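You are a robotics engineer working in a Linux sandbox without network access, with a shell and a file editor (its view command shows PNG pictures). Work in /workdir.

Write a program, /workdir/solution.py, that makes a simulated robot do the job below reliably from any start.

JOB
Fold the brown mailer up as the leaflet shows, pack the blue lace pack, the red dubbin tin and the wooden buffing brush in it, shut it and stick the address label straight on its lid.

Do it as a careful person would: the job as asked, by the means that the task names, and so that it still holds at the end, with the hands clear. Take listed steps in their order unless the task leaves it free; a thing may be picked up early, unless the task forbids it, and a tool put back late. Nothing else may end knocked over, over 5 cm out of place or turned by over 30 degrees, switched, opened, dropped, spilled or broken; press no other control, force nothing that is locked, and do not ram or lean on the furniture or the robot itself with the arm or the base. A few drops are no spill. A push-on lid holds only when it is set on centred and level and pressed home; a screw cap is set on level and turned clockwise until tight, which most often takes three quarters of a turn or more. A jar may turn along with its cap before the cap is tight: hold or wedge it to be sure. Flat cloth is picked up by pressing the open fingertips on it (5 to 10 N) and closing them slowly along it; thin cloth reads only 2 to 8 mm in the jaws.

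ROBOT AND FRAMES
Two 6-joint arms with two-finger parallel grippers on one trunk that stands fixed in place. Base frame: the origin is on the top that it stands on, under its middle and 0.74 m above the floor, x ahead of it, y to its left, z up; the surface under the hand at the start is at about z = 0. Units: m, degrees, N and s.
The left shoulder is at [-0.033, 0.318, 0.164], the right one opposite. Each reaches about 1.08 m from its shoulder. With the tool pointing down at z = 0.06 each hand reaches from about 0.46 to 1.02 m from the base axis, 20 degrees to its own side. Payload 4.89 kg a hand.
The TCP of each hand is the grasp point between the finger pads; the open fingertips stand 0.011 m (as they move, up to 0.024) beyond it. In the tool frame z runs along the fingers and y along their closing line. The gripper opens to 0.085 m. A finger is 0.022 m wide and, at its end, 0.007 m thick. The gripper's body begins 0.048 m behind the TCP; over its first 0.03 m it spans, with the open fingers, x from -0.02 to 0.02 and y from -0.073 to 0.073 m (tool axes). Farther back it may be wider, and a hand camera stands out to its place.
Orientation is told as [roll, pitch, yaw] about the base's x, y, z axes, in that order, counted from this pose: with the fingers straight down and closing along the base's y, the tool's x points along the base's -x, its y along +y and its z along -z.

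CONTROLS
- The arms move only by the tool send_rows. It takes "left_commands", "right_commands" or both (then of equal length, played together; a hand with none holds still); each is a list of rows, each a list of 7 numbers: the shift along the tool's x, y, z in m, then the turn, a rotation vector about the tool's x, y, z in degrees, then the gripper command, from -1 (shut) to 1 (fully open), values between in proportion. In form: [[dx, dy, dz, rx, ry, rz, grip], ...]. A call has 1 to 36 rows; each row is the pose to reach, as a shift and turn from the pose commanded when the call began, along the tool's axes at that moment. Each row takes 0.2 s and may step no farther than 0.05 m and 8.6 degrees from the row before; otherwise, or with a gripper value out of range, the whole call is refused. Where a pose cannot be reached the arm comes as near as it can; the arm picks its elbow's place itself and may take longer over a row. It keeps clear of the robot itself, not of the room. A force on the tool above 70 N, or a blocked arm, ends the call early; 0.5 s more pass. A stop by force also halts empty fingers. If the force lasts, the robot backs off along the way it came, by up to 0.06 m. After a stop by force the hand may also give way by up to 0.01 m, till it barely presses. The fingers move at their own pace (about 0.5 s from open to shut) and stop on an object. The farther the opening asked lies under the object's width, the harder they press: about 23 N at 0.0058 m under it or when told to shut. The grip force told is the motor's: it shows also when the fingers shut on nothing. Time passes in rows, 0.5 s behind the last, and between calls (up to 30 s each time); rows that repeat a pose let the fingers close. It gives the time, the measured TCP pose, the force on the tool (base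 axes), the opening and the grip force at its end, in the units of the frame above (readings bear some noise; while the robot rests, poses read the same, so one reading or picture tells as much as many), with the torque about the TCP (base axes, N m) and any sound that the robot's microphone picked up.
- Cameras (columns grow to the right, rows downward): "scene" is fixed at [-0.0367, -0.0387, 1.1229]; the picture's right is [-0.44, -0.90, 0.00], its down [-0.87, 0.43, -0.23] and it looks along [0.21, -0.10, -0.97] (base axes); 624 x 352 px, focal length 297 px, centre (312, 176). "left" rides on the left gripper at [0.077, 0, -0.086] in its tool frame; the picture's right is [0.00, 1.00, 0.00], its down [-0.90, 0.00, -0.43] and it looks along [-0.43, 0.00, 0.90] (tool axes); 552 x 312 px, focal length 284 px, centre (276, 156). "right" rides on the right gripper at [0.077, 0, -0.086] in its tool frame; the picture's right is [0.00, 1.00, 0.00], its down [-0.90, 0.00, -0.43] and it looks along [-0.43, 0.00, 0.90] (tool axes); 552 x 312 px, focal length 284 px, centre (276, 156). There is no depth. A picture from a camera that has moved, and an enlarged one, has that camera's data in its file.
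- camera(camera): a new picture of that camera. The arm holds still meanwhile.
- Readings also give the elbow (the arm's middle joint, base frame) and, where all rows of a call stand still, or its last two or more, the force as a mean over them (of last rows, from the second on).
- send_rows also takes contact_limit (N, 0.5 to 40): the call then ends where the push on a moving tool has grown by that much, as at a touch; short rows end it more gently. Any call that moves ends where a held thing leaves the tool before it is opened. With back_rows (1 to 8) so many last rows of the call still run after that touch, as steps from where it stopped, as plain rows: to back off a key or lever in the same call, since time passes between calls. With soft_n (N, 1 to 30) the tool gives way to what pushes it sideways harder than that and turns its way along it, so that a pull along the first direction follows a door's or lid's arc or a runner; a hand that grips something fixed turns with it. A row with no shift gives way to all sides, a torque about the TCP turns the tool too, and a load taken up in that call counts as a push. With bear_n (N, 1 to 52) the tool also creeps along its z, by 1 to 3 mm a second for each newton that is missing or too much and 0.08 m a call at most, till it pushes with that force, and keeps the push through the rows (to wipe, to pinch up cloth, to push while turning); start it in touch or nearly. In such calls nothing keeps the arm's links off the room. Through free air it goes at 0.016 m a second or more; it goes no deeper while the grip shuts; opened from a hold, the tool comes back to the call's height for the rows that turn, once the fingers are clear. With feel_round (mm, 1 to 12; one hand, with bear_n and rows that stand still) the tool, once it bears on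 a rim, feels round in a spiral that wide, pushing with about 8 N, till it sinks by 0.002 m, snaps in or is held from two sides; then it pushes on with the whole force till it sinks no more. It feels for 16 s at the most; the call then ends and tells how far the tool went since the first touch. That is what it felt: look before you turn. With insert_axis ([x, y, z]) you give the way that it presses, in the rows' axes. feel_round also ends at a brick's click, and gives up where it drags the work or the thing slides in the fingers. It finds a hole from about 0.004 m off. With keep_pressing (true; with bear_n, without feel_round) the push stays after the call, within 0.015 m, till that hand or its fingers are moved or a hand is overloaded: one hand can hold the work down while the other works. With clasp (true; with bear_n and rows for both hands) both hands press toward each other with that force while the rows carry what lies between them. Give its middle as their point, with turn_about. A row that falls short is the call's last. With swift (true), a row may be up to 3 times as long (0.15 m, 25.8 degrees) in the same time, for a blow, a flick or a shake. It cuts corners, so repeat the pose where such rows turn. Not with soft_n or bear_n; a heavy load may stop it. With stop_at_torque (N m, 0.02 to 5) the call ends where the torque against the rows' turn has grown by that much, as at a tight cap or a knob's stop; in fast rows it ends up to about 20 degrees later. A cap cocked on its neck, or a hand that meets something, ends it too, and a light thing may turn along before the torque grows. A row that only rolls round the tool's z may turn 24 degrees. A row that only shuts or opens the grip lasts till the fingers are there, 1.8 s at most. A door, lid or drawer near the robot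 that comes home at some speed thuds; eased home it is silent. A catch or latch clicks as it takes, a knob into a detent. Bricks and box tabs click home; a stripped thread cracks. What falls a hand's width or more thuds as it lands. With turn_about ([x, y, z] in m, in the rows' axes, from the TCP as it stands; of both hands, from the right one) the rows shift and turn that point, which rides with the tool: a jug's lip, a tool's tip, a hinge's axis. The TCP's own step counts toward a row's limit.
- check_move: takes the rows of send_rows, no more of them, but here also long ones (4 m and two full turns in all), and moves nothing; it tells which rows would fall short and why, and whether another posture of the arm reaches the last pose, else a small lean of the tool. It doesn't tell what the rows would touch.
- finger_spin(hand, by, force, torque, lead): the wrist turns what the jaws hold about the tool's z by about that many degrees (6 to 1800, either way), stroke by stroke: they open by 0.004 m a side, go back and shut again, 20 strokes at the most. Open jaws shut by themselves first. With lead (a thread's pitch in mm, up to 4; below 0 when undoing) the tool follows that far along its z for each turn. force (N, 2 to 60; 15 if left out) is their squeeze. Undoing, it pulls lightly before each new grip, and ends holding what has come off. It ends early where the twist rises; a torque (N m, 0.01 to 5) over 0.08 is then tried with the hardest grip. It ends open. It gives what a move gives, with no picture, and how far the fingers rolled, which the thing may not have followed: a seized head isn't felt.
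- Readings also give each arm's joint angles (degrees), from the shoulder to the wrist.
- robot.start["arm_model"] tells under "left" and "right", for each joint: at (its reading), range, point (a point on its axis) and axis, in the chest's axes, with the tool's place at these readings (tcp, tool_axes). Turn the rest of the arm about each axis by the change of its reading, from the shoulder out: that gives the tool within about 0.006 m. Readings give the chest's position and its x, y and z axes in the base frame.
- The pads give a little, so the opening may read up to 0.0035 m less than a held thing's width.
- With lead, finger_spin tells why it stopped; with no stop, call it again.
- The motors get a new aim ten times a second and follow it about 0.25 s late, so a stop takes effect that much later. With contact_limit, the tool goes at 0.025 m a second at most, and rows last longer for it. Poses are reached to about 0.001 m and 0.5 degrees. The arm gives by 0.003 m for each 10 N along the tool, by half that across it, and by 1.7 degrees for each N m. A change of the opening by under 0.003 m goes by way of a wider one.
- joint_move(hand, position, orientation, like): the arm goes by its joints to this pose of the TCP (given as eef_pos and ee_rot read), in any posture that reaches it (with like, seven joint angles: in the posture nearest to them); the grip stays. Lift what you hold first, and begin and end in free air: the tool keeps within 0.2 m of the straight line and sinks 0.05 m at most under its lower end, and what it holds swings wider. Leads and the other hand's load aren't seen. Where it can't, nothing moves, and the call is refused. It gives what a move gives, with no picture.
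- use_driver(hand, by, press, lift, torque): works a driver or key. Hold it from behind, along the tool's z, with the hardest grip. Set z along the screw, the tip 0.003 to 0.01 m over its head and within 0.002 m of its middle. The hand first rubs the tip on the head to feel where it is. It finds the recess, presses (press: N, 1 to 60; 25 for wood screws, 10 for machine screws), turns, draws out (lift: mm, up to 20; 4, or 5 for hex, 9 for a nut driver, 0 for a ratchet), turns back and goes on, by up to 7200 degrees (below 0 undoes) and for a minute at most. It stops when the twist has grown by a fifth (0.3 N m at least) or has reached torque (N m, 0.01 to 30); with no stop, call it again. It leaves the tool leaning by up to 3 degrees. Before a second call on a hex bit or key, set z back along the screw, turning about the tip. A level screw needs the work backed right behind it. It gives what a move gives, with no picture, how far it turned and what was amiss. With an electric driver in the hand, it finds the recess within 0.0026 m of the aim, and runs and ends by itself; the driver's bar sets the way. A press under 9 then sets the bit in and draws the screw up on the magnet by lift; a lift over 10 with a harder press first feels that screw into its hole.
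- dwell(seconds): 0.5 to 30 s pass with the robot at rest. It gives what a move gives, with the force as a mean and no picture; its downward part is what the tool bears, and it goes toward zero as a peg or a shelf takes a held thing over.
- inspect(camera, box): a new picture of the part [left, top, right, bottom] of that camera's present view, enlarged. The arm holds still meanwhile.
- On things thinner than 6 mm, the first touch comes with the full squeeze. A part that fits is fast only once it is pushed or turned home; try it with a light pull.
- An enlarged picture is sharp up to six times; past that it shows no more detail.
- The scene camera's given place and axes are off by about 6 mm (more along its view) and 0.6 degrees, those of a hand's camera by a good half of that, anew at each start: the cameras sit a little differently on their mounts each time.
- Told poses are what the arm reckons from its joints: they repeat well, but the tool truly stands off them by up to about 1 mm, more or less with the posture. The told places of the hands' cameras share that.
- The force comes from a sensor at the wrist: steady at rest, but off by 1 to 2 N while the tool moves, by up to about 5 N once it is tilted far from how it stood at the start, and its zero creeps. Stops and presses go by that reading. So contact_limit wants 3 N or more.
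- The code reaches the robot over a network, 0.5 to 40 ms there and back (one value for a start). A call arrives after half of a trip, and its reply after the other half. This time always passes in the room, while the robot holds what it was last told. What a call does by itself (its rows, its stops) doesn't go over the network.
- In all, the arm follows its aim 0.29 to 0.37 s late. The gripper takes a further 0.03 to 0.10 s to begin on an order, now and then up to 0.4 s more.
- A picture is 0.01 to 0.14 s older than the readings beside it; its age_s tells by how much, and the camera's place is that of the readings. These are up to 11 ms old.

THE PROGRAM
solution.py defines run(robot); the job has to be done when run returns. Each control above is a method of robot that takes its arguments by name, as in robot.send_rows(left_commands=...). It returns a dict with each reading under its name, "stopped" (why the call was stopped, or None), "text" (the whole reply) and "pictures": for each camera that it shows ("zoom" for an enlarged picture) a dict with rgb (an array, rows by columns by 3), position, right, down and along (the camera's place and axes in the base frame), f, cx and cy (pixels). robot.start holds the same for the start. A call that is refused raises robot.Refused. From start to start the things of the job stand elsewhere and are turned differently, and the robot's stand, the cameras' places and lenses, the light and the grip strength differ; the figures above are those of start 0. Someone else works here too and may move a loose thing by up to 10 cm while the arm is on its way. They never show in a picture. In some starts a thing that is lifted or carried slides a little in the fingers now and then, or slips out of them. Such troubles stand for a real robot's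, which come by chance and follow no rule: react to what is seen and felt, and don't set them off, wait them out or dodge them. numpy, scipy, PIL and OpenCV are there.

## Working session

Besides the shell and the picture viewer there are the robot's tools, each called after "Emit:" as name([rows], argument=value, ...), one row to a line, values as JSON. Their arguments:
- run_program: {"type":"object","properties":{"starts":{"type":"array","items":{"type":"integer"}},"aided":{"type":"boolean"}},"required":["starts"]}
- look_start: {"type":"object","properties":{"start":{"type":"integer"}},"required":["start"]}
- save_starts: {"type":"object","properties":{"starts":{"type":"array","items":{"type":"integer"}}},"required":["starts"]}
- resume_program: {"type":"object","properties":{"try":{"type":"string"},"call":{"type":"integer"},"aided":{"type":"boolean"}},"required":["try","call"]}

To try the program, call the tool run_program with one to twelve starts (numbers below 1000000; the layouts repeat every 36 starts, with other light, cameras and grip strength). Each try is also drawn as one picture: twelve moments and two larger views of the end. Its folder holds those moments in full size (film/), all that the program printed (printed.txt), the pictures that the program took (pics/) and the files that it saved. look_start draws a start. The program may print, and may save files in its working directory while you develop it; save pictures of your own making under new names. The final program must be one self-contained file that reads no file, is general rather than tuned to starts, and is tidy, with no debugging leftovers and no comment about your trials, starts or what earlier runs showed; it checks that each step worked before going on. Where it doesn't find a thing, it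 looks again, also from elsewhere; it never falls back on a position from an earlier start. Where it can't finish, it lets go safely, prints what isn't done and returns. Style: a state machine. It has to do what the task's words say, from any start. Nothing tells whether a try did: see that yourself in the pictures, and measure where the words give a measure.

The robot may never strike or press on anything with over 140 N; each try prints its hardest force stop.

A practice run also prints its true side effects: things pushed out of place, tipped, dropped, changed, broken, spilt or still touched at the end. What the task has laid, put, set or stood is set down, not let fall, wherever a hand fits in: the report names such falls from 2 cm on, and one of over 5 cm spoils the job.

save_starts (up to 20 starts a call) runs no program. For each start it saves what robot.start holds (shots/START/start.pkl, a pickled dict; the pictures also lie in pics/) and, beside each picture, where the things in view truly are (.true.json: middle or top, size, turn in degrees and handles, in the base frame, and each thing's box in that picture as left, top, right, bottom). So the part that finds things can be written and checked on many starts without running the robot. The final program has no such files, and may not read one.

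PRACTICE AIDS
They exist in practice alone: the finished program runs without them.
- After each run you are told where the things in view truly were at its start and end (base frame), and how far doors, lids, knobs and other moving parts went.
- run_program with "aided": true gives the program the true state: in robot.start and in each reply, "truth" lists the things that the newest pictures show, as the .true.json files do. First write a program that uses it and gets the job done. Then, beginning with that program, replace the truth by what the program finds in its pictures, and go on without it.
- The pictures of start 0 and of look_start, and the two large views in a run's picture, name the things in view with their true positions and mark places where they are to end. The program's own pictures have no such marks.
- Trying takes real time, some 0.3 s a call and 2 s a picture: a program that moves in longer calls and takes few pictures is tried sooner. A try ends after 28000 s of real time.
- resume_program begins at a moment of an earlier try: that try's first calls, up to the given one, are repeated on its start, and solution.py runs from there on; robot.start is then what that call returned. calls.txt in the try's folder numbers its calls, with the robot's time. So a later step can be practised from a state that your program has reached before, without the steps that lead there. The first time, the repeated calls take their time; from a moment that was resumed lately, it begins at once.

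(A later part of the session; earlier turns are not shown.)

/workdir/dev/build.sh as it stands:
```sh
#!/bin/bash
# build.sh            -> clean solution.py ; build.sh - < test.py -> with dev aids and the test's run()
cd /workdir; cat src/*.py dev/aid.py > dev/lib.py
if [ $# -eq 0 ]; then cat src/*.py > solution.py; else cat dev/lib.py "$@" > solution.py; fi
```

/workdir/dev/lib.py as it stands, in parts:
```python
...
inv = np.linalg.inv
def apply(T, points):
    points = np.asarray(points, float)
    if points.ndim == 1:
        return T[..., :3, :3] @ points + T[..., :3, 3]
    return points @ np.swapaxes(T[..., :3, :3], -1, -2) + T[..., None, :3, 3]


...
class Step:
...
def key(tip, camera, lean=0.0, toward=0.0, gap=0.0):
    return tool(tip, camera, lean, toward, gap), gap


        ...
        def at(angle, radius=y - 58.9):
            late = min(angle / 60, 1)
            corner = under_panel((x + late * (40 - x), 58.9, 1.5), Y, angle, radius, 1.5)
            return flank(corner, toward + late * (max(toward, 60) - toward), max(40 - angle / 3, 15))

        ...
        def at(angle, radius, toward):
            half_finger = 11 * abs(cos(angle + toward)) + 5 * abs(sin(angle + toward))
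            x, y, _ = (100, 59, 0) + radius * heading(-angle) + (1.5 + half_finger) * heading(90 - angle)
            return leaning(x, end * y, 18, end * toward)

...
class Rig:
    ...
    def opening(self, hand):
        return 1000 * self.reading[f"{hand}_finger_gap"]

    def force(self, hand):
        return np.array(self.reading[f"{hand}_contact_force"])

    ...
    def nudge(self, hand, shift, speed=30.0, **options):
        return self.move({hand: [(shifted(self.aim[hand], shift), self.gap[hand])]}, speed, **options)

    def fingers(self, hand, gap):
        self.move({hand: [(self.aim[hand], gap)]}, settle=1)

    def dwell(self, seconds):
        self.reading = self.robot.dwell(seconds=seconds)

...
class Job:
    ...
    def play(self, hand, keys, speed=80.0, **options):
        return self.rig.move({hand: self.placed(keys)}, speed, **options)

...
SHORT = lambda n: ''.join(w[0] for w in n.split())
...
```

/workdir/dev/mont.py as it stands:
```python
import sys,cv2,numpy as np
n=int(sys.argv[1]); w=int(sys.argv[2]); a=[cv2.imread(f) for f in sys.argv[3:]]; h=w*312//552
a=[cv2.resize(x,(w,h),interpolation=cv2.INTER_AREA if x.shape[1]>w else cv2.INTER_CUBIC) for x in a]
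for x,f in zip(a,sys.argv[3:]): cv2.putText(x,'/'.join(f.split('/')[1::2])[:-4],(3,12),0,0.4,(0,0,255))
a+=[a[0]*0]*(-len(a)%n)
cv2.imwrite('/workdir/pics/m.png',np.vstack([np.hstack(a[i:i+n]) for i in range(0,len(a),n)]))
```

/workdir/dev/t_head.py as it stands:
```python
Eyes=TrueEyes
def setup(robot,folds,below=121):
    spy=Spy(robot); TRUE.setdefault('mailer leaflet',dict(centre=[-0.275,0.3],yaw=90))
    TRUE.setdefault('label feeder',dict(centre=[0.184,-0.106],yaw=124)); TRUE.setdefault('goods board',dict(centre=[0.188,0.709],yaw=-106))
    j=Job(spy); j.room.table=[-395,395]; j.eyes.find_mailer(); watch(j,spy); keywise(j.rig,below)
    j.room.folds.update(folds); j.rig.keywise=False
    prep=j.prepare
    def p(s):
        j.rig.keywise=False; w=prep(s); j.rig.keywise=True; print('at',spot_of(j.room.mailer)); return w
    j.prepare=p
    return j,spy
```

Emit:
resume_program(try="035_start1", call=120, aided=true)

```text
start 1: the program ran to its end; ended at 249 s after 17 calls; force stops 0; side effects: kit box front is still touched; picture: runs/037_start1/film.png
truly, at the start (base frame, m): brown mailer middle [0.246, 0.246, 0.002], turned 89.0 degrees; blue lace pack middle [0.102, 0.734, 0.018], turned -110.0 degrees; brown mailer inside top [0.242, 0.246, 0.003], turned 89.0 degrees; red dubbin tin middle [0.187, 0.704, 0.018], turned -114.0 degrees; wooden buffing brush middle [0.275, 0.684, 0.019], turned -103.0 degrees; address label middle [0.214, -0.086, 0.075], turned 124.0 degrees; brown mailer left front ear middle [0.34, 0.118, 0.002], turned to -0.0 degrees (shut 90.0, open 0.0); brown mailer left inner wall middle [0.242, 0.021, 0.002], turned to 0.0 degrees (shut 90.0, open 0.0); goods board middle [0.188, 0.709, 0.005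], turned -106.0 degrees; brown mailer left wall top middle [0.243, 0.062, 0.002], turned to 0.0 degrees (shut 90.0, open 0.0); brown mailer left outer wall middle [0.244, 0.104, 0.002], turned to -0.0 degrees (shut 90.0, open 0.0); brown mailer front wall middle [0.344, 0.244, 0.002], turned to 0.0 degrees (shut 90.0, open 0.0); label feeder middle [0.184, -0.106, 0.038], turned 124.0 degrees; brown mailer left back ear middle [0.148, 0.121, 0.002], turned to 0.0 degrees (shut 90.0, open 0.0); brown mailer right front ear middle [0.345, 0.371, 0.002], turned to -0.0 degrees (shut 90.0, open 0.0); brown mailer right inner wall middle [0.25, 0.471, 0.002], turned to 0.0 degrees (shut 90.0, open 0.0)
truly, at the end (base frame, m): brown mailer middle [0.321, 0.192, 0.002], turned -41.0 degrees; blue lace pack middle [0.102, 0.734, 0.018], turned -110.0 degrees; brown mailer inside top [0.324, 0.195, 0.003], turned -41.0 degrees; red dubbin tin middle [0.187, 0.704, 0.018], turned -114.0 degrees; wooden buffing brush middle [0.275, 0.684, 0.019], turned -103.0 degrees; address label middle [0.214, -0.086, 0.075], turned 124.0 degrees; brown mailer left front ear middle [0.187, 0.229, 0.039], turned to -0.7 degrees (shut 90.0, open 0.0); brown mailer front wall middle [0.283, 0.147, 0.04], turned to 89.8 degrees (shut 90.0, open 0.0); brown mailer right inner wall middle [0.41, 0.115, 0.084], turned to 65.6 degrees (shut 90.0, open 0.0); brown mailer right lid wing middle [0.462, 0.17, 0.134], turned to 0.9 degrees (shut 90.0, open 0.0); brown mailer right wall top middle [0.437, 0.093, 0.065], turned to 39.1 degrees (shut 90.0, open 0.0); brown mailer left outer wall middle [0.214, 0.284, 0.002], turned to 0.3 degrees (shut 90.0, open 0.0); brown mailer right front ear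 middle [0.377, 0.101, 0.039], turned to 86.7 degrees (shut 90.0, open 0.0); brown mailer right outer wall middle [0.418, 0.108, 0.032], turned to 50.9 degrees (shut 90.0, open 0.0); brown mailer lid middle [0.371, 0.249, 0.135], turned to 0.7 degrees (shut 90.0, open 0.0); brown mailer back wall middle [0.363, 0.24, 0.04], turned to 82.6 degrees (shut 90.0, open 0.0)
truly, parts that move: brown mailer left front ear turns from 90 (shut) to 0 (open) degrees: -0 at the start, -0.7 to -0 on the way, -0.7 at the end; brown mailer left inner wall turns from 90 (shut) to 0 (open) degrees: 0 at the start, 0 to 0 on the way, 0 at the end; brown mailer left wall top turns from 90 (shut) to 0 (open) degrees: 0 at the start, 0 to 0 on the way, 0 at the end; brown mailer left outer wall turns from 90 (shut) to 0 (open) degrees: -0 at the start, -0 to 0.3 on the way, 0.3 at the end; brown mailer front wall turns from 90 (shut) to 0 (open) degrees: 0 at the start, 0 to 89.9 on the way, 89.8 at the end; brown mailer left back ear turns from 90 (shut) to 0 (open) degrees: 0 at the start, -13.7 to 0 on the way, -13.7 at the end; brown mailer right front ear turns from 90 (shut) to 0 (open) degrees: -0 at the start, -0 to 89.6 on the way, 86.7 at the end; brown mailer right inner wall turns from 90 (shut) to 0 (open) degrees: 0 at the start, 0 to 110.9 on the way, 65.6 at the end
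#1 t232 r[100,-6,31] F[-5,-3,7] g9 bw=82 fw=90 lbe=-14 rfe=90 riw=111 row=90 rwt=69
{'riw': 110.9, 'row': 90.0, 'rwt': 69.2, 'rfe': 89.6, 'fw': 89.8, 'rlw': 0.9, 'bw': 82.5} {} 20
#2 t233 r[100,-6,31] F[-5,-2,11] g9
{'riw': 110.8, 'row': 90.0, 'rwt': 69.2, 'rfe': 89.6, 'fw': 89.8, 'rlw': 0.9, 'bw': 82.5} {} 20
#3 t234 r[100,-6,31] F[-5,-3,16] g9
{'riw': 110.8, 'row': 90.0, 'rwt': 69.2, 'rfe': 89.6, 'fw': 89.8, 'rlw': 0.9, 'bw': 82.5} {} 20
#4 t235 r[100,-5,31] F[-4,-5,20] g9
{'riw': 110.7, 'row': 90.0, 'rwt': 69.3, 'rfe': 89.6, 'fw': 89.8, 'rlw': 0.9, 'bw': 82.5} {} 20
#5 t236 r[100,-5,31] F[-4,-6,25] g9
{'riw': 110.4, 'row': 90.0, 'rwt': 69.7, 'rfe': 89.6, 'fw': 89.8, 'rlw': 0.9, 'bw': 82.5} {} 20
#6 t237 r[100,-5,31] F[-4,-7,28] g9
{'riw': 109.5, 'row': 90.0, 'rwt': 70.6, 'rfe': 89.6, 'fw': 89.8, 'rlw': 0.9, 'bw': 82.6} {} 20
#7 t239 r[99,-5,32] F[-1,0,0] g35
#8 t241 r[100,-6,110] F[0,0,0] g35
{'rwt': 69.7, 'fw': 89.8, 'rlw': 0.9, 'riw': 109.4, 'row': 89.9, 'rfe': 89.6, 'bw': 82.6} {} 20
#9 t242 r[100,-6,83] F[0,0,0] g0
#10 t243 r[99,-6,81] F[0,0,3] g0
{'rwt': 69.7, 'riw': 109.4, 'row': 89.9, 'fw': 89.8, 'rfe': 89.6, 'rlw': 0.9, 'bw': 82.6} {} 20
#11 t244 r[99,-6,81] F[-1,-1,6] g0 riw=109
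{'rwt': 70.0, 'riw': 109.1, 'row': 89.9, 'fw': 89.8, 'rfe': 89.6, 'rlw': 0.9, 'bw': 82.6} {} 20
#12 t245 r[99,-6,81] F[0,-3,12] g0
{'rwt': 69.3, 'riw': 109.6, 'row': 89.9, 'fw': 89.8, 'rfe': 89.6, 'rlw': 0.9, 'bw': 82.6} {} 20
#13 t246 r[99,-6,81] F[0,-5,18] g0
{'rwt': 69.4, 'riw': 109.6, 'row': 89.9, 'fw': 89.8, 'rfe': 89.6, 'rlw': 0.9, 'bw': 82.6} {} 20
#14 t247 r[99,-6,81] F[0,-6,23] g0 dM[-1,0,0,0]
{'rwt': 69.5, 'riw': 109.5, 'row': 89.9, 'fw': 89.8, 'rfe': 89.6, 'rlw': 0.9, 'bw': 82.6} {} 20
#15 t248 r[99,-6,81] F[0,-7,28] g0
{'rwt': 69.6, 'riw': 109.4, 'row': 89.9, 'fw': 89.7, 'rfe': 89.6, 'rlw': 0.9, 'bw': 82.6} {} 20
#16 t249 r[100,-6,128] F[-1,0,0] g0 rfe=87 riw=66 row=51 rwt=39
{'fw': 89.8, 'riw': 65.6, 'rlw': 0.9, 'rwt': 39.1, 'rfe': 86.7, 'row': 50.9, 'bw': 82.6} {} 20
{'name': 'brown mailer right inner wall', 'centre': [0.41, 0.115, 0.084], 'handles': [[0.389, 0.133, 0.096]], 'moves': 'turns', 'axis': [-0.65, -0.76, 0.0], 'pivot': [0.437, 0.093, 0.068], 'now': 65.6, 'shut_open': [90.0, 0.0]}
```

```bash
cd /workdir && cat >> dev/t_head.py <<'EOF'
def zoom(j,spy,h,p,w=50):
    c=spy.camera(camera=h)['pictures'][h]; d=apply(j.room.mailer,p)/1000-np.array(c['position']); z=d@c['along']
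    u,v=c['cx']+c['f']*(d@c['right'])/z,c['cy']+c['f']*(d@c['down'])/z
    u=np.clip(u,w,552-w); v=np.clip(v,.56*w,312-.56*w)
    spy.inspect(camera=h,box=[int(u-w),int(v-.56*w),int(u+w),int(v+.56*w)])
EOF
dev/build.sh dev/t_head.py - <<'EOF'
def run(robot):
    j,spy=setup(robot,{'front wall':81}); rig=j.rig; rig.gap={'left':0,'right':0}
    for i in range(6): rig.nudge('right',-2*Z,settle=1)
    rig.fingers('right',35); rig.nudge('right',90*Z,100)
    for n in ('right outer wall','right wall top','right inner wall','right front ear','front wall'):
        t=spy.fresh.get(n)
        if t: print(n,[apply(inv(j.room.mailer),1000*np.array(t[k])) for k in ('centre','pivot')])
    j.play('right',[key((120,-40,110),200,gap=85)],100,settle=2)
    zoom(j,spy,'right',(95,-30,3)); zoom(j,spy,'right',(95,30,3)); zoom(j,spy,'left',(95,30,3))
    j.play('right',[key((100,-40,100),270,30,270,gap=85)],100,settle=2)
    zoom(j,spy,'right',(100,-57,78)); zoom(j,spy,'right',(100,57,78))
EOF
```

```text
(no output)
```

Emit:
resume_program(try="035_start1", call=120, aided=true)

```text
start 1: the program ran to its end; ended at 247 s after 20 calls; force stops 0; side effects: kit box front is still touched; picture: runs/038_start1/film.png
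truly, at the start (base frame, m): brown mailer middle [0.246, 0.246, 0.002], turned 89.0 degrees; blue lace pack middle [0.102, 0.734, 0.018], turned -110.0 degrees; brown mailer inside top [0.242, 0.246, 0.003], turned 89.0 degrees; red dubbin tin middle [0.187, 0.704, 0.018], turned -114.0 degrees; wooden buffing brush middle [0.275, 0.684, 0.019], turned -103.0 degrees; address label middle [0.214, -0.086, 0.075], turned 124.0 degrees; brown mailer left front ear middle [0.34, 0.118, 0.002], turned to -0.0 degrees (shut 90.0, open 0.0); brown mailer left inner wall middle [0.242, 0.021, 0.002], turned to 0.0 degrees (shut 90.0, open 0.0); goods board middle [0.188, 0.709, 0.005], turned -106.0 degrees; brown mailer left wall top middle [0.243, 0.062, 0.002], turned to 0.0 degrees (shut 90.0, open 0.0); brown mailer left outer wall middle [0.244, 0.104, 0.002], turned to -0.0 degrees (shut 90.0, open 0.0); brown mailer front wall middle [0.344, 0.244, 0.002], turned to 0.0 degrees (shut 90.0, open 0.0); label feeder middle [0.184, -0.106, 0.038], turned 124.0 degrees; brown mailer left back ear middle [0.148, 0.121, 0.002], turned to 0.0 degrees (shut 90.0, open 0.0); brown mailer right front ear middle [0.345, 0.371, 0.002], turned to -0.0 degrees (shut 90.0, open 0.0); brown mailer right inner wall middle [0.25, 0.471, 0.002], turned to 0.0 degrees (shut 90.0, open 0.0)
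truly, at the end (base frame, m): brown mailer middle [0.321, 0.191, 0.002], turned -41.0 degrees; blue lace pack middle [0.102, 0.734, 0.018], turned -110.0 degrees; brown mailer inside top [0.324, 0.194, 0.003], turned -41.0 degrees; red dubbin tin middle [0.187, 0.704, 0.018], turned -114.0 degrees; wooden buffing brush middle [0.275, 0.684, 0.019], turned -103.0 degrees; address label middle [0.214, -0.086, 0.075], turned 124.0 degrees; brown mailer right wall top middle [0.397, 0.126, 0.08], turned to 69.7 degrees (shut 90.0, open 0.0); brown mailer left front ear middle [0.187, 0.229, 0.039], turned to -0.7 degrees (shut 90.0, open 0.0); brown mailer front wall middle [0.283, 0.147, 0.04], turned to 89.8 degrees (shut 90.0, open 0.0); brown mailer right front ear middle [0.376, 0.101, 0.039], turned to 89.6 degrees (shut 90.0, open 0.0); brown mailer right inner wall middle [0.394, 0.128, 0.043], turned to 109.4 degrees (shut 90.0, open 0.0); brown mailer right outer wall middle [0.4, 0.124, 0.04], turned to 89.9 degrees (shut 90.0, open 0.0); brown mailer left outer wall middle [0.214, 0.284, 0.002], turned to 0.3 degrees (shut 90.0, open 0.0); brown mailer right lid wing middle [0.462, 0.17, 0.134], turned to 0.9 degrees (shut 90.0, open 0.0); brown mailer back wall middle [0.363, 0.24, 0.04], turned to 82.6 degrees (shut 90.0, open 0.0); brown mailer left back ear middle [0.272, 0.326, 0.038], turned to -13.6 degrees (shut 90.0, open 0.0)
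truly, parts that move: brown mailer left front ear turns from 90 (shut) to 0 (open) degrees: -0 at the start, -0.7 to -0 on the way, -0.7 at the end; brown mailer left inner wall turns from 90 (shut) to 0 (open) degrees: 0 at the start, 0 to 0 on the way, 0 at the end; brown mailer left wall top turns from 90 (shut) to 0 (open) degrees: 0 at the start, 0 to 0 on the way, 0 at the end; brown mailer left outer wall turns from 90 (shut) to 0 (open) degrees: -0 at the start, -0 to 0.3 on the way, 0.3 at the end; brown mailer front wall turns from 90 (shut) to 0 (open) degrees: 0 at the start, 0 to 89.9 on the way, 89.8 at the end; brown mailer left back ear turns from 90 (shut) to 0 (open) degrees: 0 at the start, -13.7 to 0 on the way, -13.6 at the end; brown mailer right front ear turns from 90 (shut) to 0 (open) degrees: -0 at the start, -0 to 89.6 on the way, 89.6 at the end; brown mailer right inner wall turns from 90 (shut) to 0 (open) degrees: 0 at the start, 0 to 110.9 on the way, 109.4 at the end
#1 t232 r[100,-6,31] F[-5,-3,7] g9 bw=82 fw=90 lbe=-14 rfe=90 riw=111 row=90 rwt=69
#2 t233 r[100,-6,31] F[-5,-2,11] g9
#3 t234 r[100,-6,31] F[-5,-3,16] g9
#4 t235 r[100,-5,31] F[-4,-5,20] g9
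#5 t236 r[100,-5,31] F[-4,-6,25] g9
#6 t237 r[100,-5,31] F[-4,-7,28] g9
#7 t239 r[99,-5,32] F[-1,0,0] g35
#8 t241 r[101,-6,110] F[0,0,0] g35
right outer wall [array([102.8,   0.6,  40. ]), array([102.8,   0.6,   2. ])]
right wall top [array([99.2,  0.1, 80. ]), array([102.8,   0.6,  79. ])]
right inner wall [array([95.7, -0.3, 43. ]), array([96.4,  0.3, 81. ])]
right front ear [array([ 99.8, -32.5,  39. ]), array([ 99.3, -59.4,  41. ])]
front wall [array([ -0.6, -58.8,  40. ]), array([ -0.6, -58.8,   2. ])]
#9 t244 r[121,-40,109] F[-1,0,0] g85
#16 t247 r[100,-40,99] F[0,0,1] g85 rbe=90
```

```bash
cd /workdir; python3 dev/mont.py 4 450 runs/038_start1/pics/*.png
```

```text
(no output)
```

View /workdir/pics/m.png

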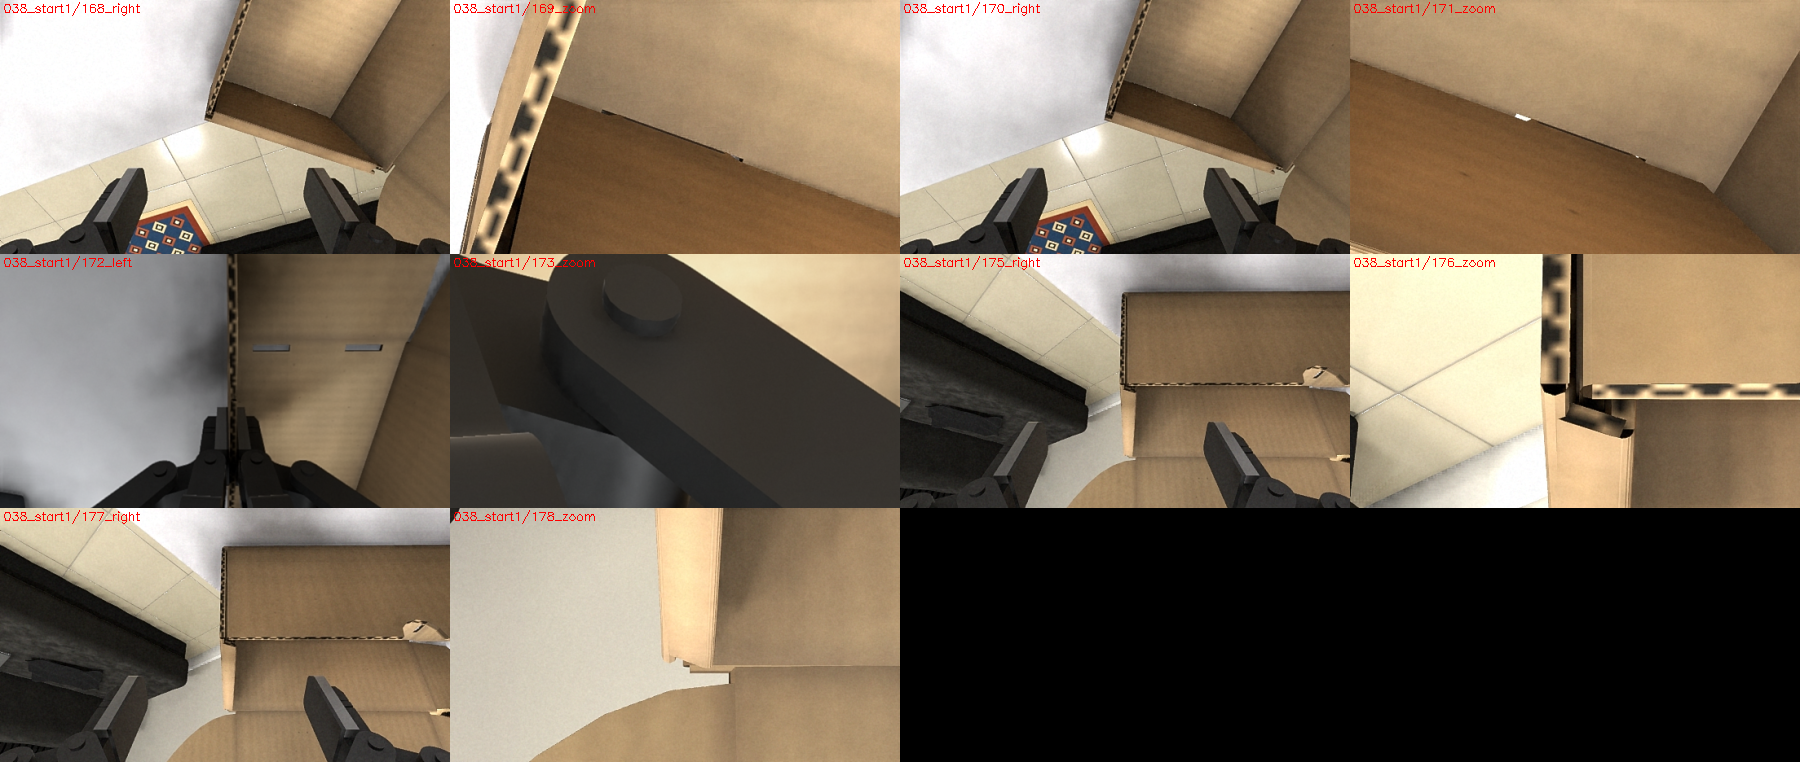

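```bash
cd /workdir && dev/build.sh dev/t_head.py - <<'EOF'
def run(robot):
    j,spy=setup(robot,{'front wall':81}); rig=j.rig; rig.gap={'left':0,'right':0}; spy.log=None
    keys=set(robot.start)
    def tell(): print(apply(inv(j.room.mailer)@rig.at('right'),(0,0,24.2)),rig.force('right')@j.room.mailer[:3,:3],*['%s%.1f'%(SHORT(n),t['now']) for n,t in sorted(spy.fresh.items()) if 'now' in t and n[0]!='l'],{k:v for k,v in rig.reading.items() if k not in keys})
    for i in range(6): rig.nudge('right',-2*Z,settle=1)
    rig.fingers('right',35); rig.nudge('right',90*Z,100); tell()
    L=lambda *p:key(p,-90,48,0)
    j.play('right',[L(200,0,130),L(200,110,130),L(125,110,135)],150)
    for y in (75,66,60): j.play('right',[L(125,y,135)],50,settle=1); tell()
    j.play('right',[L(125,90,135),L(200,90,135),L(200,0,130)],150); tell()
    j.play('right',[key((100,-6,100),270,gap=0),key((94,-6,83),270,gap=0)],100,settle=1)
    for i in range(6):
        rig.nudge('right',-4*Z,settle=1); tell()
    for i in range(4):
        rig.nudge('right',7*Z,settle=1); tell()
EOF
```

```text
(no output)
```

Emit:
resume_program(try="035_start1", call=120, aided=true)

```text
start 1: the program ran to its end; ended at 264 s after 24 calls; force stops 0; side effects: kit box front is still touched; kit box right inner is still touched; picture: runs/039_start1/film.png
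truly, at the start (base frame, m): brown mailer middle [0.246, 0.246, 0.002], turned 89.0 degrees; blue lace pack middle [0.102, 0.734, 0.018], turned -110.0 degrees; brown mailer inside top [0.242, 0.246, 0.003], turned 89.0 degrees; red dubbin tin middle [0.187, 0.704, 0.018], turned -114.0 degrees; wooden buffing brush middle [0.275, 0.684, 0.019], turned -103.0 degrees; address label middle [0.214, -0.086, 0.075], turned 124.0 degrees; brown mailer left front ear middle [0.34, 0.118, 0.002], turned to -0.0 degrees (shut 90.0, open 0.0); brown mailer left inner wall middle [0.242, 0.021, 0.002], turned to 0.0 degrees (shut 90.0, open 0.0); goods board middle [0.188, 0.709, 0.005], turned -106.0 degrees; brown mailer left wall top middle [0.243, 0.062, 0.002], turned to 0.0 degrees (shut 90.0, open 0.0); brown mailer left outer wall middle [0.244, 0.104, 0.002], turned to -0.0 degrees (shut 90.0, open 0.0); brown mailer front wall middle [0.344, 0.244, 0.002], turned to 0.0 degrees (shut 90.0, open 0.0); label feeder middle [0.184, -0.106, 0.038], turned 124.0 degrees; brown mailer left back ear middle [0.148, 0.121, 0.002], turned to 0.0 degrees (shut 90.0, open 0.0); brown mailer right front ear middle [0.345, 0.371, 0.002], turned to -0.0 degrees (shut 90.0, open 0.0); brown mailer right inner wall middle [0.25, 0.471, 0.002], turned to 0.0 degrees (shut 90.0, open 0.0)
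truly, at the end (base frame, m): brown mailer middle [0.321, 0.192, 0.002], turned -41.0 degrees; blue lace pack middle [0.102, 0.734, 0.018], turned -110.0 degrees; brown mailer inside top [0.324, 0.195, 0.003], turned -41.0 degrees; red dubbin tin middle [0.187, 0.704, 0.018], turned -114.0 degrees; wooden buffing brush middle [0.275, 0.684, 0.019], turned -103.0 degrees; address label middle [0.214, -0.086, 0.075], turned 124.0 degrees; brown mailer right inner wall middle [0.411, 0.115, 0.078], turned to 74.7 degrees (shut 90.0, open 0.0); brown mailer left front ear middle [0.187, 0.229, 0.039], turned to -0.7 degrees (shut 90.0, open 0.0); brown mailer front wall middle [0.283, 0.147, 0.04], turned to 89.8 degrees (shut 90.0, open 0.0); brown mailer right wall top middle [0.438, 0.092, 0.063], turned to 39.2 degrees (shut 90.0, open 0.0); brown mailer right front ear middle [0.377, 0.101, 0.039], turned to 86.6 degrees (shut 90.0, open 0.0); brown mailer right lid wing middle [0.457, 0.165, 0.135], turned to 1.4 degrees (shut 90.0, open 0.0); brown mailer right outer wall middle [0.419, 0.108, 0.031], turned to 49.2 degrees (shut 90.0, open 0.0); brown mailer left outer wall middle [0.213, 0.284, 0.002], turned to 0.2 degrees (shut 90.0, open 0.0); brown mailer lid middle [0.366, 0.244, 0.136], turned to 1.2 degrees (shut 90.0, open 0.0); brown mailer back wall middle [0.362, 0.239, 0.04], turned to 85.5 degrees (shut 90.0, open 0.0)
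truly, parts that move: brown mailer left front ear turns from 90 (shut) to 0 (open) degrees: -0 at the start, -0.7 to -0 on the way, -0.7 at the end; brown mailer left inner wall turns from 90 (shut) to 0 (open) degrees: 0 at the start, 0 to 0 on the way, 0 at the end; brown mailer left wall top turns from 90 (shut) to 0 (open) degrees: 0 at the start, 0 to 1.1 on the way, 1.1 at the end; brown mailer left outer wall turns from 90 (shut) to 0 (open) degrees: -0 at the start, -0 to 0.3 on the way, 0.2 at the end; brown mailer front wall turns from 90 (shut) to 0 (open) degrees: 0 at the start, 0 to 90.7 on the way, 89.8 at the end; brown mailer left back ear turns from 90 (shut) to 0 (open) degrees: 0 at the start, -13.7 to 0 on the way, -13.6 at the end; brown mailer right front ear turns from 90 (shut) to 0 (open) degrees: -0 at the start, -0 to 89.6 on the way, 86.6 at the end; brown mailer right inner wall turns from 90 (shut) to 0 (open) degrees: 0 at the start, 0 to 110.9 on the way, 74.7 at the end
[100.7  -6.2 108.4] [-0.3  0.3 -0.3] bw82.3 fw89.9 rfe86.7 riw65.6 rlw0.9 row50.9 rwt40.5 {}
[126.1  75.3 134.9] [-0.6  1.3  2.7] bw87.6 fw89.8 riw65.5 rlw2.9 row48.5 rwt40.5 {}
[126.2  66.3 133.9] [-0.4  1.2  1.1] bw91.2 fw89.9 riw65.5 rlw2.2 row48.5 rwt40.5 {}
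[126.   60.2 134.1] [-0.1  2.   1.2] bw91.2 fw90.7 riw65.7 rlw2.2 row48.5 rwt40.5 {}
[200.7  -0.6 129.2] [-0.9  0.7  1.1] bw84.7 fw89.8 riw65.5 rlw1.4 row48.5 rwt40.4 {}
[94.  -5.8 82. ] [-0.4 -2.2  8. ] bw84.4 fw89.8 rfe86.6 riw73.1 rlw1.4 row49.2 rwt44.0 {}
[94.1 -5.6 81.4] [-1.7 -4.4 18.3] bw84.5 fw89.7 rfe86.6 riw74.8 rlw1.4 row49.5 rwt42.4 {}
[94.2 -5.5 81. ] [-2.2 -4.6 23.5] bw84.8 fw89.7 rfe86.6 riw77.0 rlw1.4 row49.7 rwt40.5 {}
[94.  -5.2 80.7] [-2.6 -7.5 31.8] bw85.1 fw89.7 rfe86.6 riw79.0 rlw1.4 row49.9 rwt38.7 {}
[93.7 -5.1 80.3] [-3.1 -9.3 39. ] bw85.5 fw89.6 rfe86.6 riw80.6 rlw1.4 row50.2 rwt37.4 {}
[93.  -4.9 79.8] [ -3.8 -11.9  48.4] bw85.9 fw89.5 rfe86.6 riw82.3 rlw1.4 row50.8 rwt35.9 {}
[93.1 -4.8 79.8] [-4.2 -6.9 33.4] bw86.2 fw89.5 rfe86.6 riw82.4 rlw1.4 row50.7 rwt35.9 {}
[93.7 -4.9 80. ] [-3.7 -2.7 17.3] bw86.3 fw89.5 rfe86.6 riw82.4 rlw1.4 row50.3 rwt36.0 {}
[94.6 -4.9 80.7] [-1.3 -0.3  3.2] bw86.5 fw89.7 rfe86.6 riw80.2 rlw1.4 row49.3 rwt38.3 {}
[95.1 -5.5 86.3] [-1.   0.4 -0.7] bw85.5 fw89.8 rfe86.6 riw74.7 rlw1.4 row49.2 rwt39.2 {}
```

```bash
cd /workdir && dev/build.sh dev/t_head.py - <<'EOF'
def run(robot):
    j,spy=setup(robot,{'front wall':81}); rig=j.rig; rig.gap={'left':0,'right':0}; spy.log=None
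    keys=set(robot.start)
    def tell(): print(apply(inv(j.room.mailer)@rig.at('right'),(0,0,24.2)),rig.force('right')@j.room.mailer[:3,:3],'g%.1f'%rig.opening('right'),*['%s%.1f'%(SHORT(n),t['now']) for n,t in sorted(spy.fresh.items()) if 'now' in t and n[0]!='l' and 'wing' not in n],{k:v for k,v in rig.reading.items() if k not in keys})
    tell()
    j.play('right',[key((99,-6,31),270,gap=13)],20,settle=2); tell()
    for z in (22,14,10,6,2,-2,-6,-10): 
        j.play('right',[key((99,-6,z),270,gap=13)],20,settle=1); tell()
        if rig.force('right')[2]>35: break
    rig.dwell(4); tell()
    j.play('right',[key((99,-6,z+16),270,gap=13)],30,settle=1); tell()
    rig.nudge('left',j.room.mailer[:3,:3]@(0,-2,0),settle=1); rig.fingers('left',10); tell()
    j.play('right',[key((99,-6,z),270,gap=13)],30,settle=3); tell()
    j.play('right',[key((99,-6,z+16),270,gap=13)],30,settle=1); tell()
    rig.fingers('right',35); tell()
EOF
```

```text
(no output)
```

Emit:
resume_program(try="035_start1", call=120, aided=true)

```text
start 1: the program ran to its end; ended at 254 s after 16 calls; force stops 0; side effects: kit box front is still touched; kit box right roll is still touched; kit box right inner is still touched; picture: runs/040_start1/film.png
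truly, at the start (base frame, m): brown mailer middle [0.246, 0.246, 0.002], turned 89.0 degrees; blue lace pack middle [0.102, 0.734, 0.018], turned -110.0 degrees; brown mailer inside top [0.242, 0.246, 0.003], turned 89.0 degrees; red dubbin tin middle [0.187, 0.704, 0.018], turned -114.0 degrees; wooden buffing brush middle [0.275, 0.684, 0.019], turned -103.0 degrees; address label middle [0.214, -0.086, 0.075], turned 124.0 degrees; brown mailer left front ear middle [0.34, 0.118, 0.002], turned to -0.0 degrees (shut 90.0, open 0.0); brown mailer left inner wall middle [0.242, 0.021, 0.002], turned to 0.0 degrees (shut 90.0, open 0.0); goods board middle [0.188, 0.709, 0.005], turned -106.0 degrees; brown mailer left wall top middle [0.243, 0.062, 0.002], turned to 0.0 degrees (shut 90.0, open 0.0); brown mailer left outer wall middle [0.244, 0.104, 0.002], turned to -0.0 degrees (shut 90.0, open 0.0); brown mailer front wall middle [0.344, 0.244, 0.002], turned to 0.0 degrees (shut 90.0, open 0.0); label feeder middle [0.184, -0.106, 0.038], turned 124.0 degrees; brown mailer left back ear middle [0.148, 0.121, 0.002], turned to 0.0 degrees (shut 90.0, open 0.0); brown mailer right front ear middle [0.345, 0.371, 0.002], turned to -0.0 degrees (shut 90.0, open 0.0); brown mailer right inner wall middle [0.25, 0.471, 0.002], turned to 0.0 degrees (shut 90.0, open 0.0)
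truly, at the end (base frame, m): brown mailer middle [0.321, 0.191, 0.002], turned -40.0 degrees; blue lace pack middle [0.102, 0.734, 0.018], turned -110.0 degrees; brown mailer inside top [0.324, 0.194, 0.003], turned -40.0 degrees; red dubbin tin middle [0.187, 0.704, 0.018], turned -114.0 degrees; wooden buffing brush middle [0.275, 0.684, 0.019], turned -103.0 degrees; address label middle [0.214, -0.086, 0.075], turned 124.0 degrees; brown mailer right outer wall middle [0.4, 0.124, 0.04], turned to 90.0 degrees (shut 90.0, open 0.0); brown mailer right inner wall middle [0.39, 0.132, 0.044], turned to 103.9 degrees (shut 90.0, open 0.0); brown mailer right front ear middle [0.374, 0.099, 0.041], turned to 89.6 degrees (shut 90.0, open 0.0); brown mailer right wall top middle [0.397, 0.126, 0.08], turned to 65.6 degrees (shut 90.0, open 0.0); brown mailer left front ear middle [0.185, 0.226, 0.039], turned to -0.7 degrees (shut 90.0, open 0.0); brown mailer front wall middle [0.281, 0.144, 0.04], turned to 85.8 degrees (shut 90.0, open 0.0); brown mailer left outer wall middle [0.213, 0.283, 0.002], turned to 0.3 degrees (shut 90.0, open 0.0); brown mailer back wall middle [0.363, 0.24, 0.04], turned to 82.6 degrees (shut 90.0, open 0.0); brown mailer right lid wing middle [0.462, 0.17, 0.134], turned to 0.9 degrees (shut 90.0, open 0.0); brown mailer left back ear middle [0.271, 0.326, 0.038], turned to -13.6 degrees (shut 90.0, open 0.0)
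truly, parts that move: brown mailer left front ear turns from 90 (shut) to 0 (open) degrees: -0 at the start, -0.7 to -0 on the way, -0.7 at the end; brown mailer left inner wall turns from 90 (shut) to 0 (open) degrees: 0 at the start, 0 to 0 on the way, 0 at the end; brown mailer left wall top turns from 90 (shut) to 0 (open) degrees: 0 at the start, 0 to 0 on the way, 0 at the end; brown mailer left outer wall turns from 90 (shut) to 0 (open) degrees: -0 at the start, -0 to 0.3 on the way, 0.3 at the end; brown mailer front wall turns from 90 (shut) to 0 (open) degrees: 0 at the start, 0 to 89.9 on the way, 85.8 at the end; brown mailer left back ear turns from 90 (shut) to 0 (open) degrees: 0 at the start, -13.7 to 0 on the way, -13.6 at the end; brown mailer right front ear turns from 90 (shut) to 0 (open) degrees: -0 at the start, -0 to 89.6 on the way, 89.6 at the end; brown mailer right inner wall turns from 90 (shut) to 0 (open) degrees: 0 at the start, 0 to 113.2 on the way, 103.9 at the end
[99.8 -5.7 31.6] [-4.6 -0.2  1.6] g9.2 bw82.5 fw89.9 rfe89.6 riw110.9 row90.0 rwt69.2 {}
[99.8 -5.5 30.6] [-1.5 -0.1 -0.2] g13.6 bw82.5 fw89.9 rfe89.6 riw110.4 row89.9 rwt67.4 {}
[100.2  -5.8  21.4] [-2.   0.3  0.3] g13.6 bw82.5 fw89.9 rfe89.6 riw112.3 row90.0 rwt66.3 {}
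[99.9 -5.9 13.4] [-1.7  0.1  0.6] g13.6 bw82.5 fw89.9 rfe89.6 riw112.9 row90.0 rwt65.7 {}
[99.8 -5.8 10. ] [-1.5  0.2  1.5] g13.6 bw82.5 fw89.9 rfe89.6 riw113.2 row90.0 rwt65.5 {}
[99.6 -5.3  9.1] [-0.4 -2.4  8.8] g13.2 bw82.5 fw89.8 rfe89.6 riw109.5 row90.0 rwt69.2 {}
[99.7 -5.1  8.8] [-2.9 -3.8 18.4] g13.6 bw82.5 fw89.8 rfe89.6 riw109.4 row89.9 rwt69.3 {}
[99.8 -4.8  8.6] [-3.1 -6.4 25.4] g13.6 bw82.5 fw89.8 rfe89.6 riw109.3 row89.9 rwt69.4 {}
[99.6 -4.4  8.5] [-1.7 -7.2 34.3] g13.6 bw82.5 fw89.8 rfe89.6 riw109.2 row89.9 rwt69.4 {}
[99.6 -4.1  8.4] [ -1.8 -10.3  43.5] g13.6 bw82.6 fw89.8 rfe89.6 riw109.2 row89.9 rwt69.5 {}
[99.7 -3.5  8.4] [-1.5 -8.2 42.9] g13.6 bw82.6 fw89.7 rfe89.6 riw109.2 row89.9 rwt69.5 {}
[99.7 -4.4  9.1] [-2.2  2.2  8.4] g13.6 bw82.6 fw89.7 rfe89.6 riw109.4 row89.9 rwt69.3 {}
[99.7 -4.9  9. ] [-1.8  0.7  9.2] g13.6 bw82.6 fw89.4 rfe89.6 riw109.5 row89.9 rwt69.3 {"left joints allow a turn about the tool's z of": [160.0, -190.0]}
[99.8 -3.7  8.4] [-1.2 -8.6 42.7] g13.6 bw82.6 fw85.9 rfe89.6 riw109.2 row89.9 rwt69.5 {}
[99.6 -4.3  9.2] [-1.7  2.6  8.9] g13.6 bw82.6 fw85.8 rfe89.6 riw109.4 row89.9 rwt69.3 {}
[99.9 -4.9 10. ] [0.1 0.5 1. ] g35.6 bw82.6 fw85.8 rfe89.6 riw103.9 row90.0 rwt65.6 {}
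```

```bash
cd /workdir && wc -l src/*.py dev/*.py
```

```text
   206 src/a_geom.py
    94 src/b_mailer.py
   171 src/c_strokes.py
   276 src/d_plan.py
   116 src/e_rig.py
   128 src/g_job.py
    87 dev/aid.py
    25 dev/cal.py
    54 dev/col.py
     4 dev/ed.py
    97 dev/exp.py
    32 dev/fake.py
    80 dev/kin.py
    16 dev/layouts.py
  1078 dev/lib.py
     6 dev/mont.py
    24 dev/ortho.py
    32 dev/t1.py
    16 dev/t_head.py
  2542 total
```

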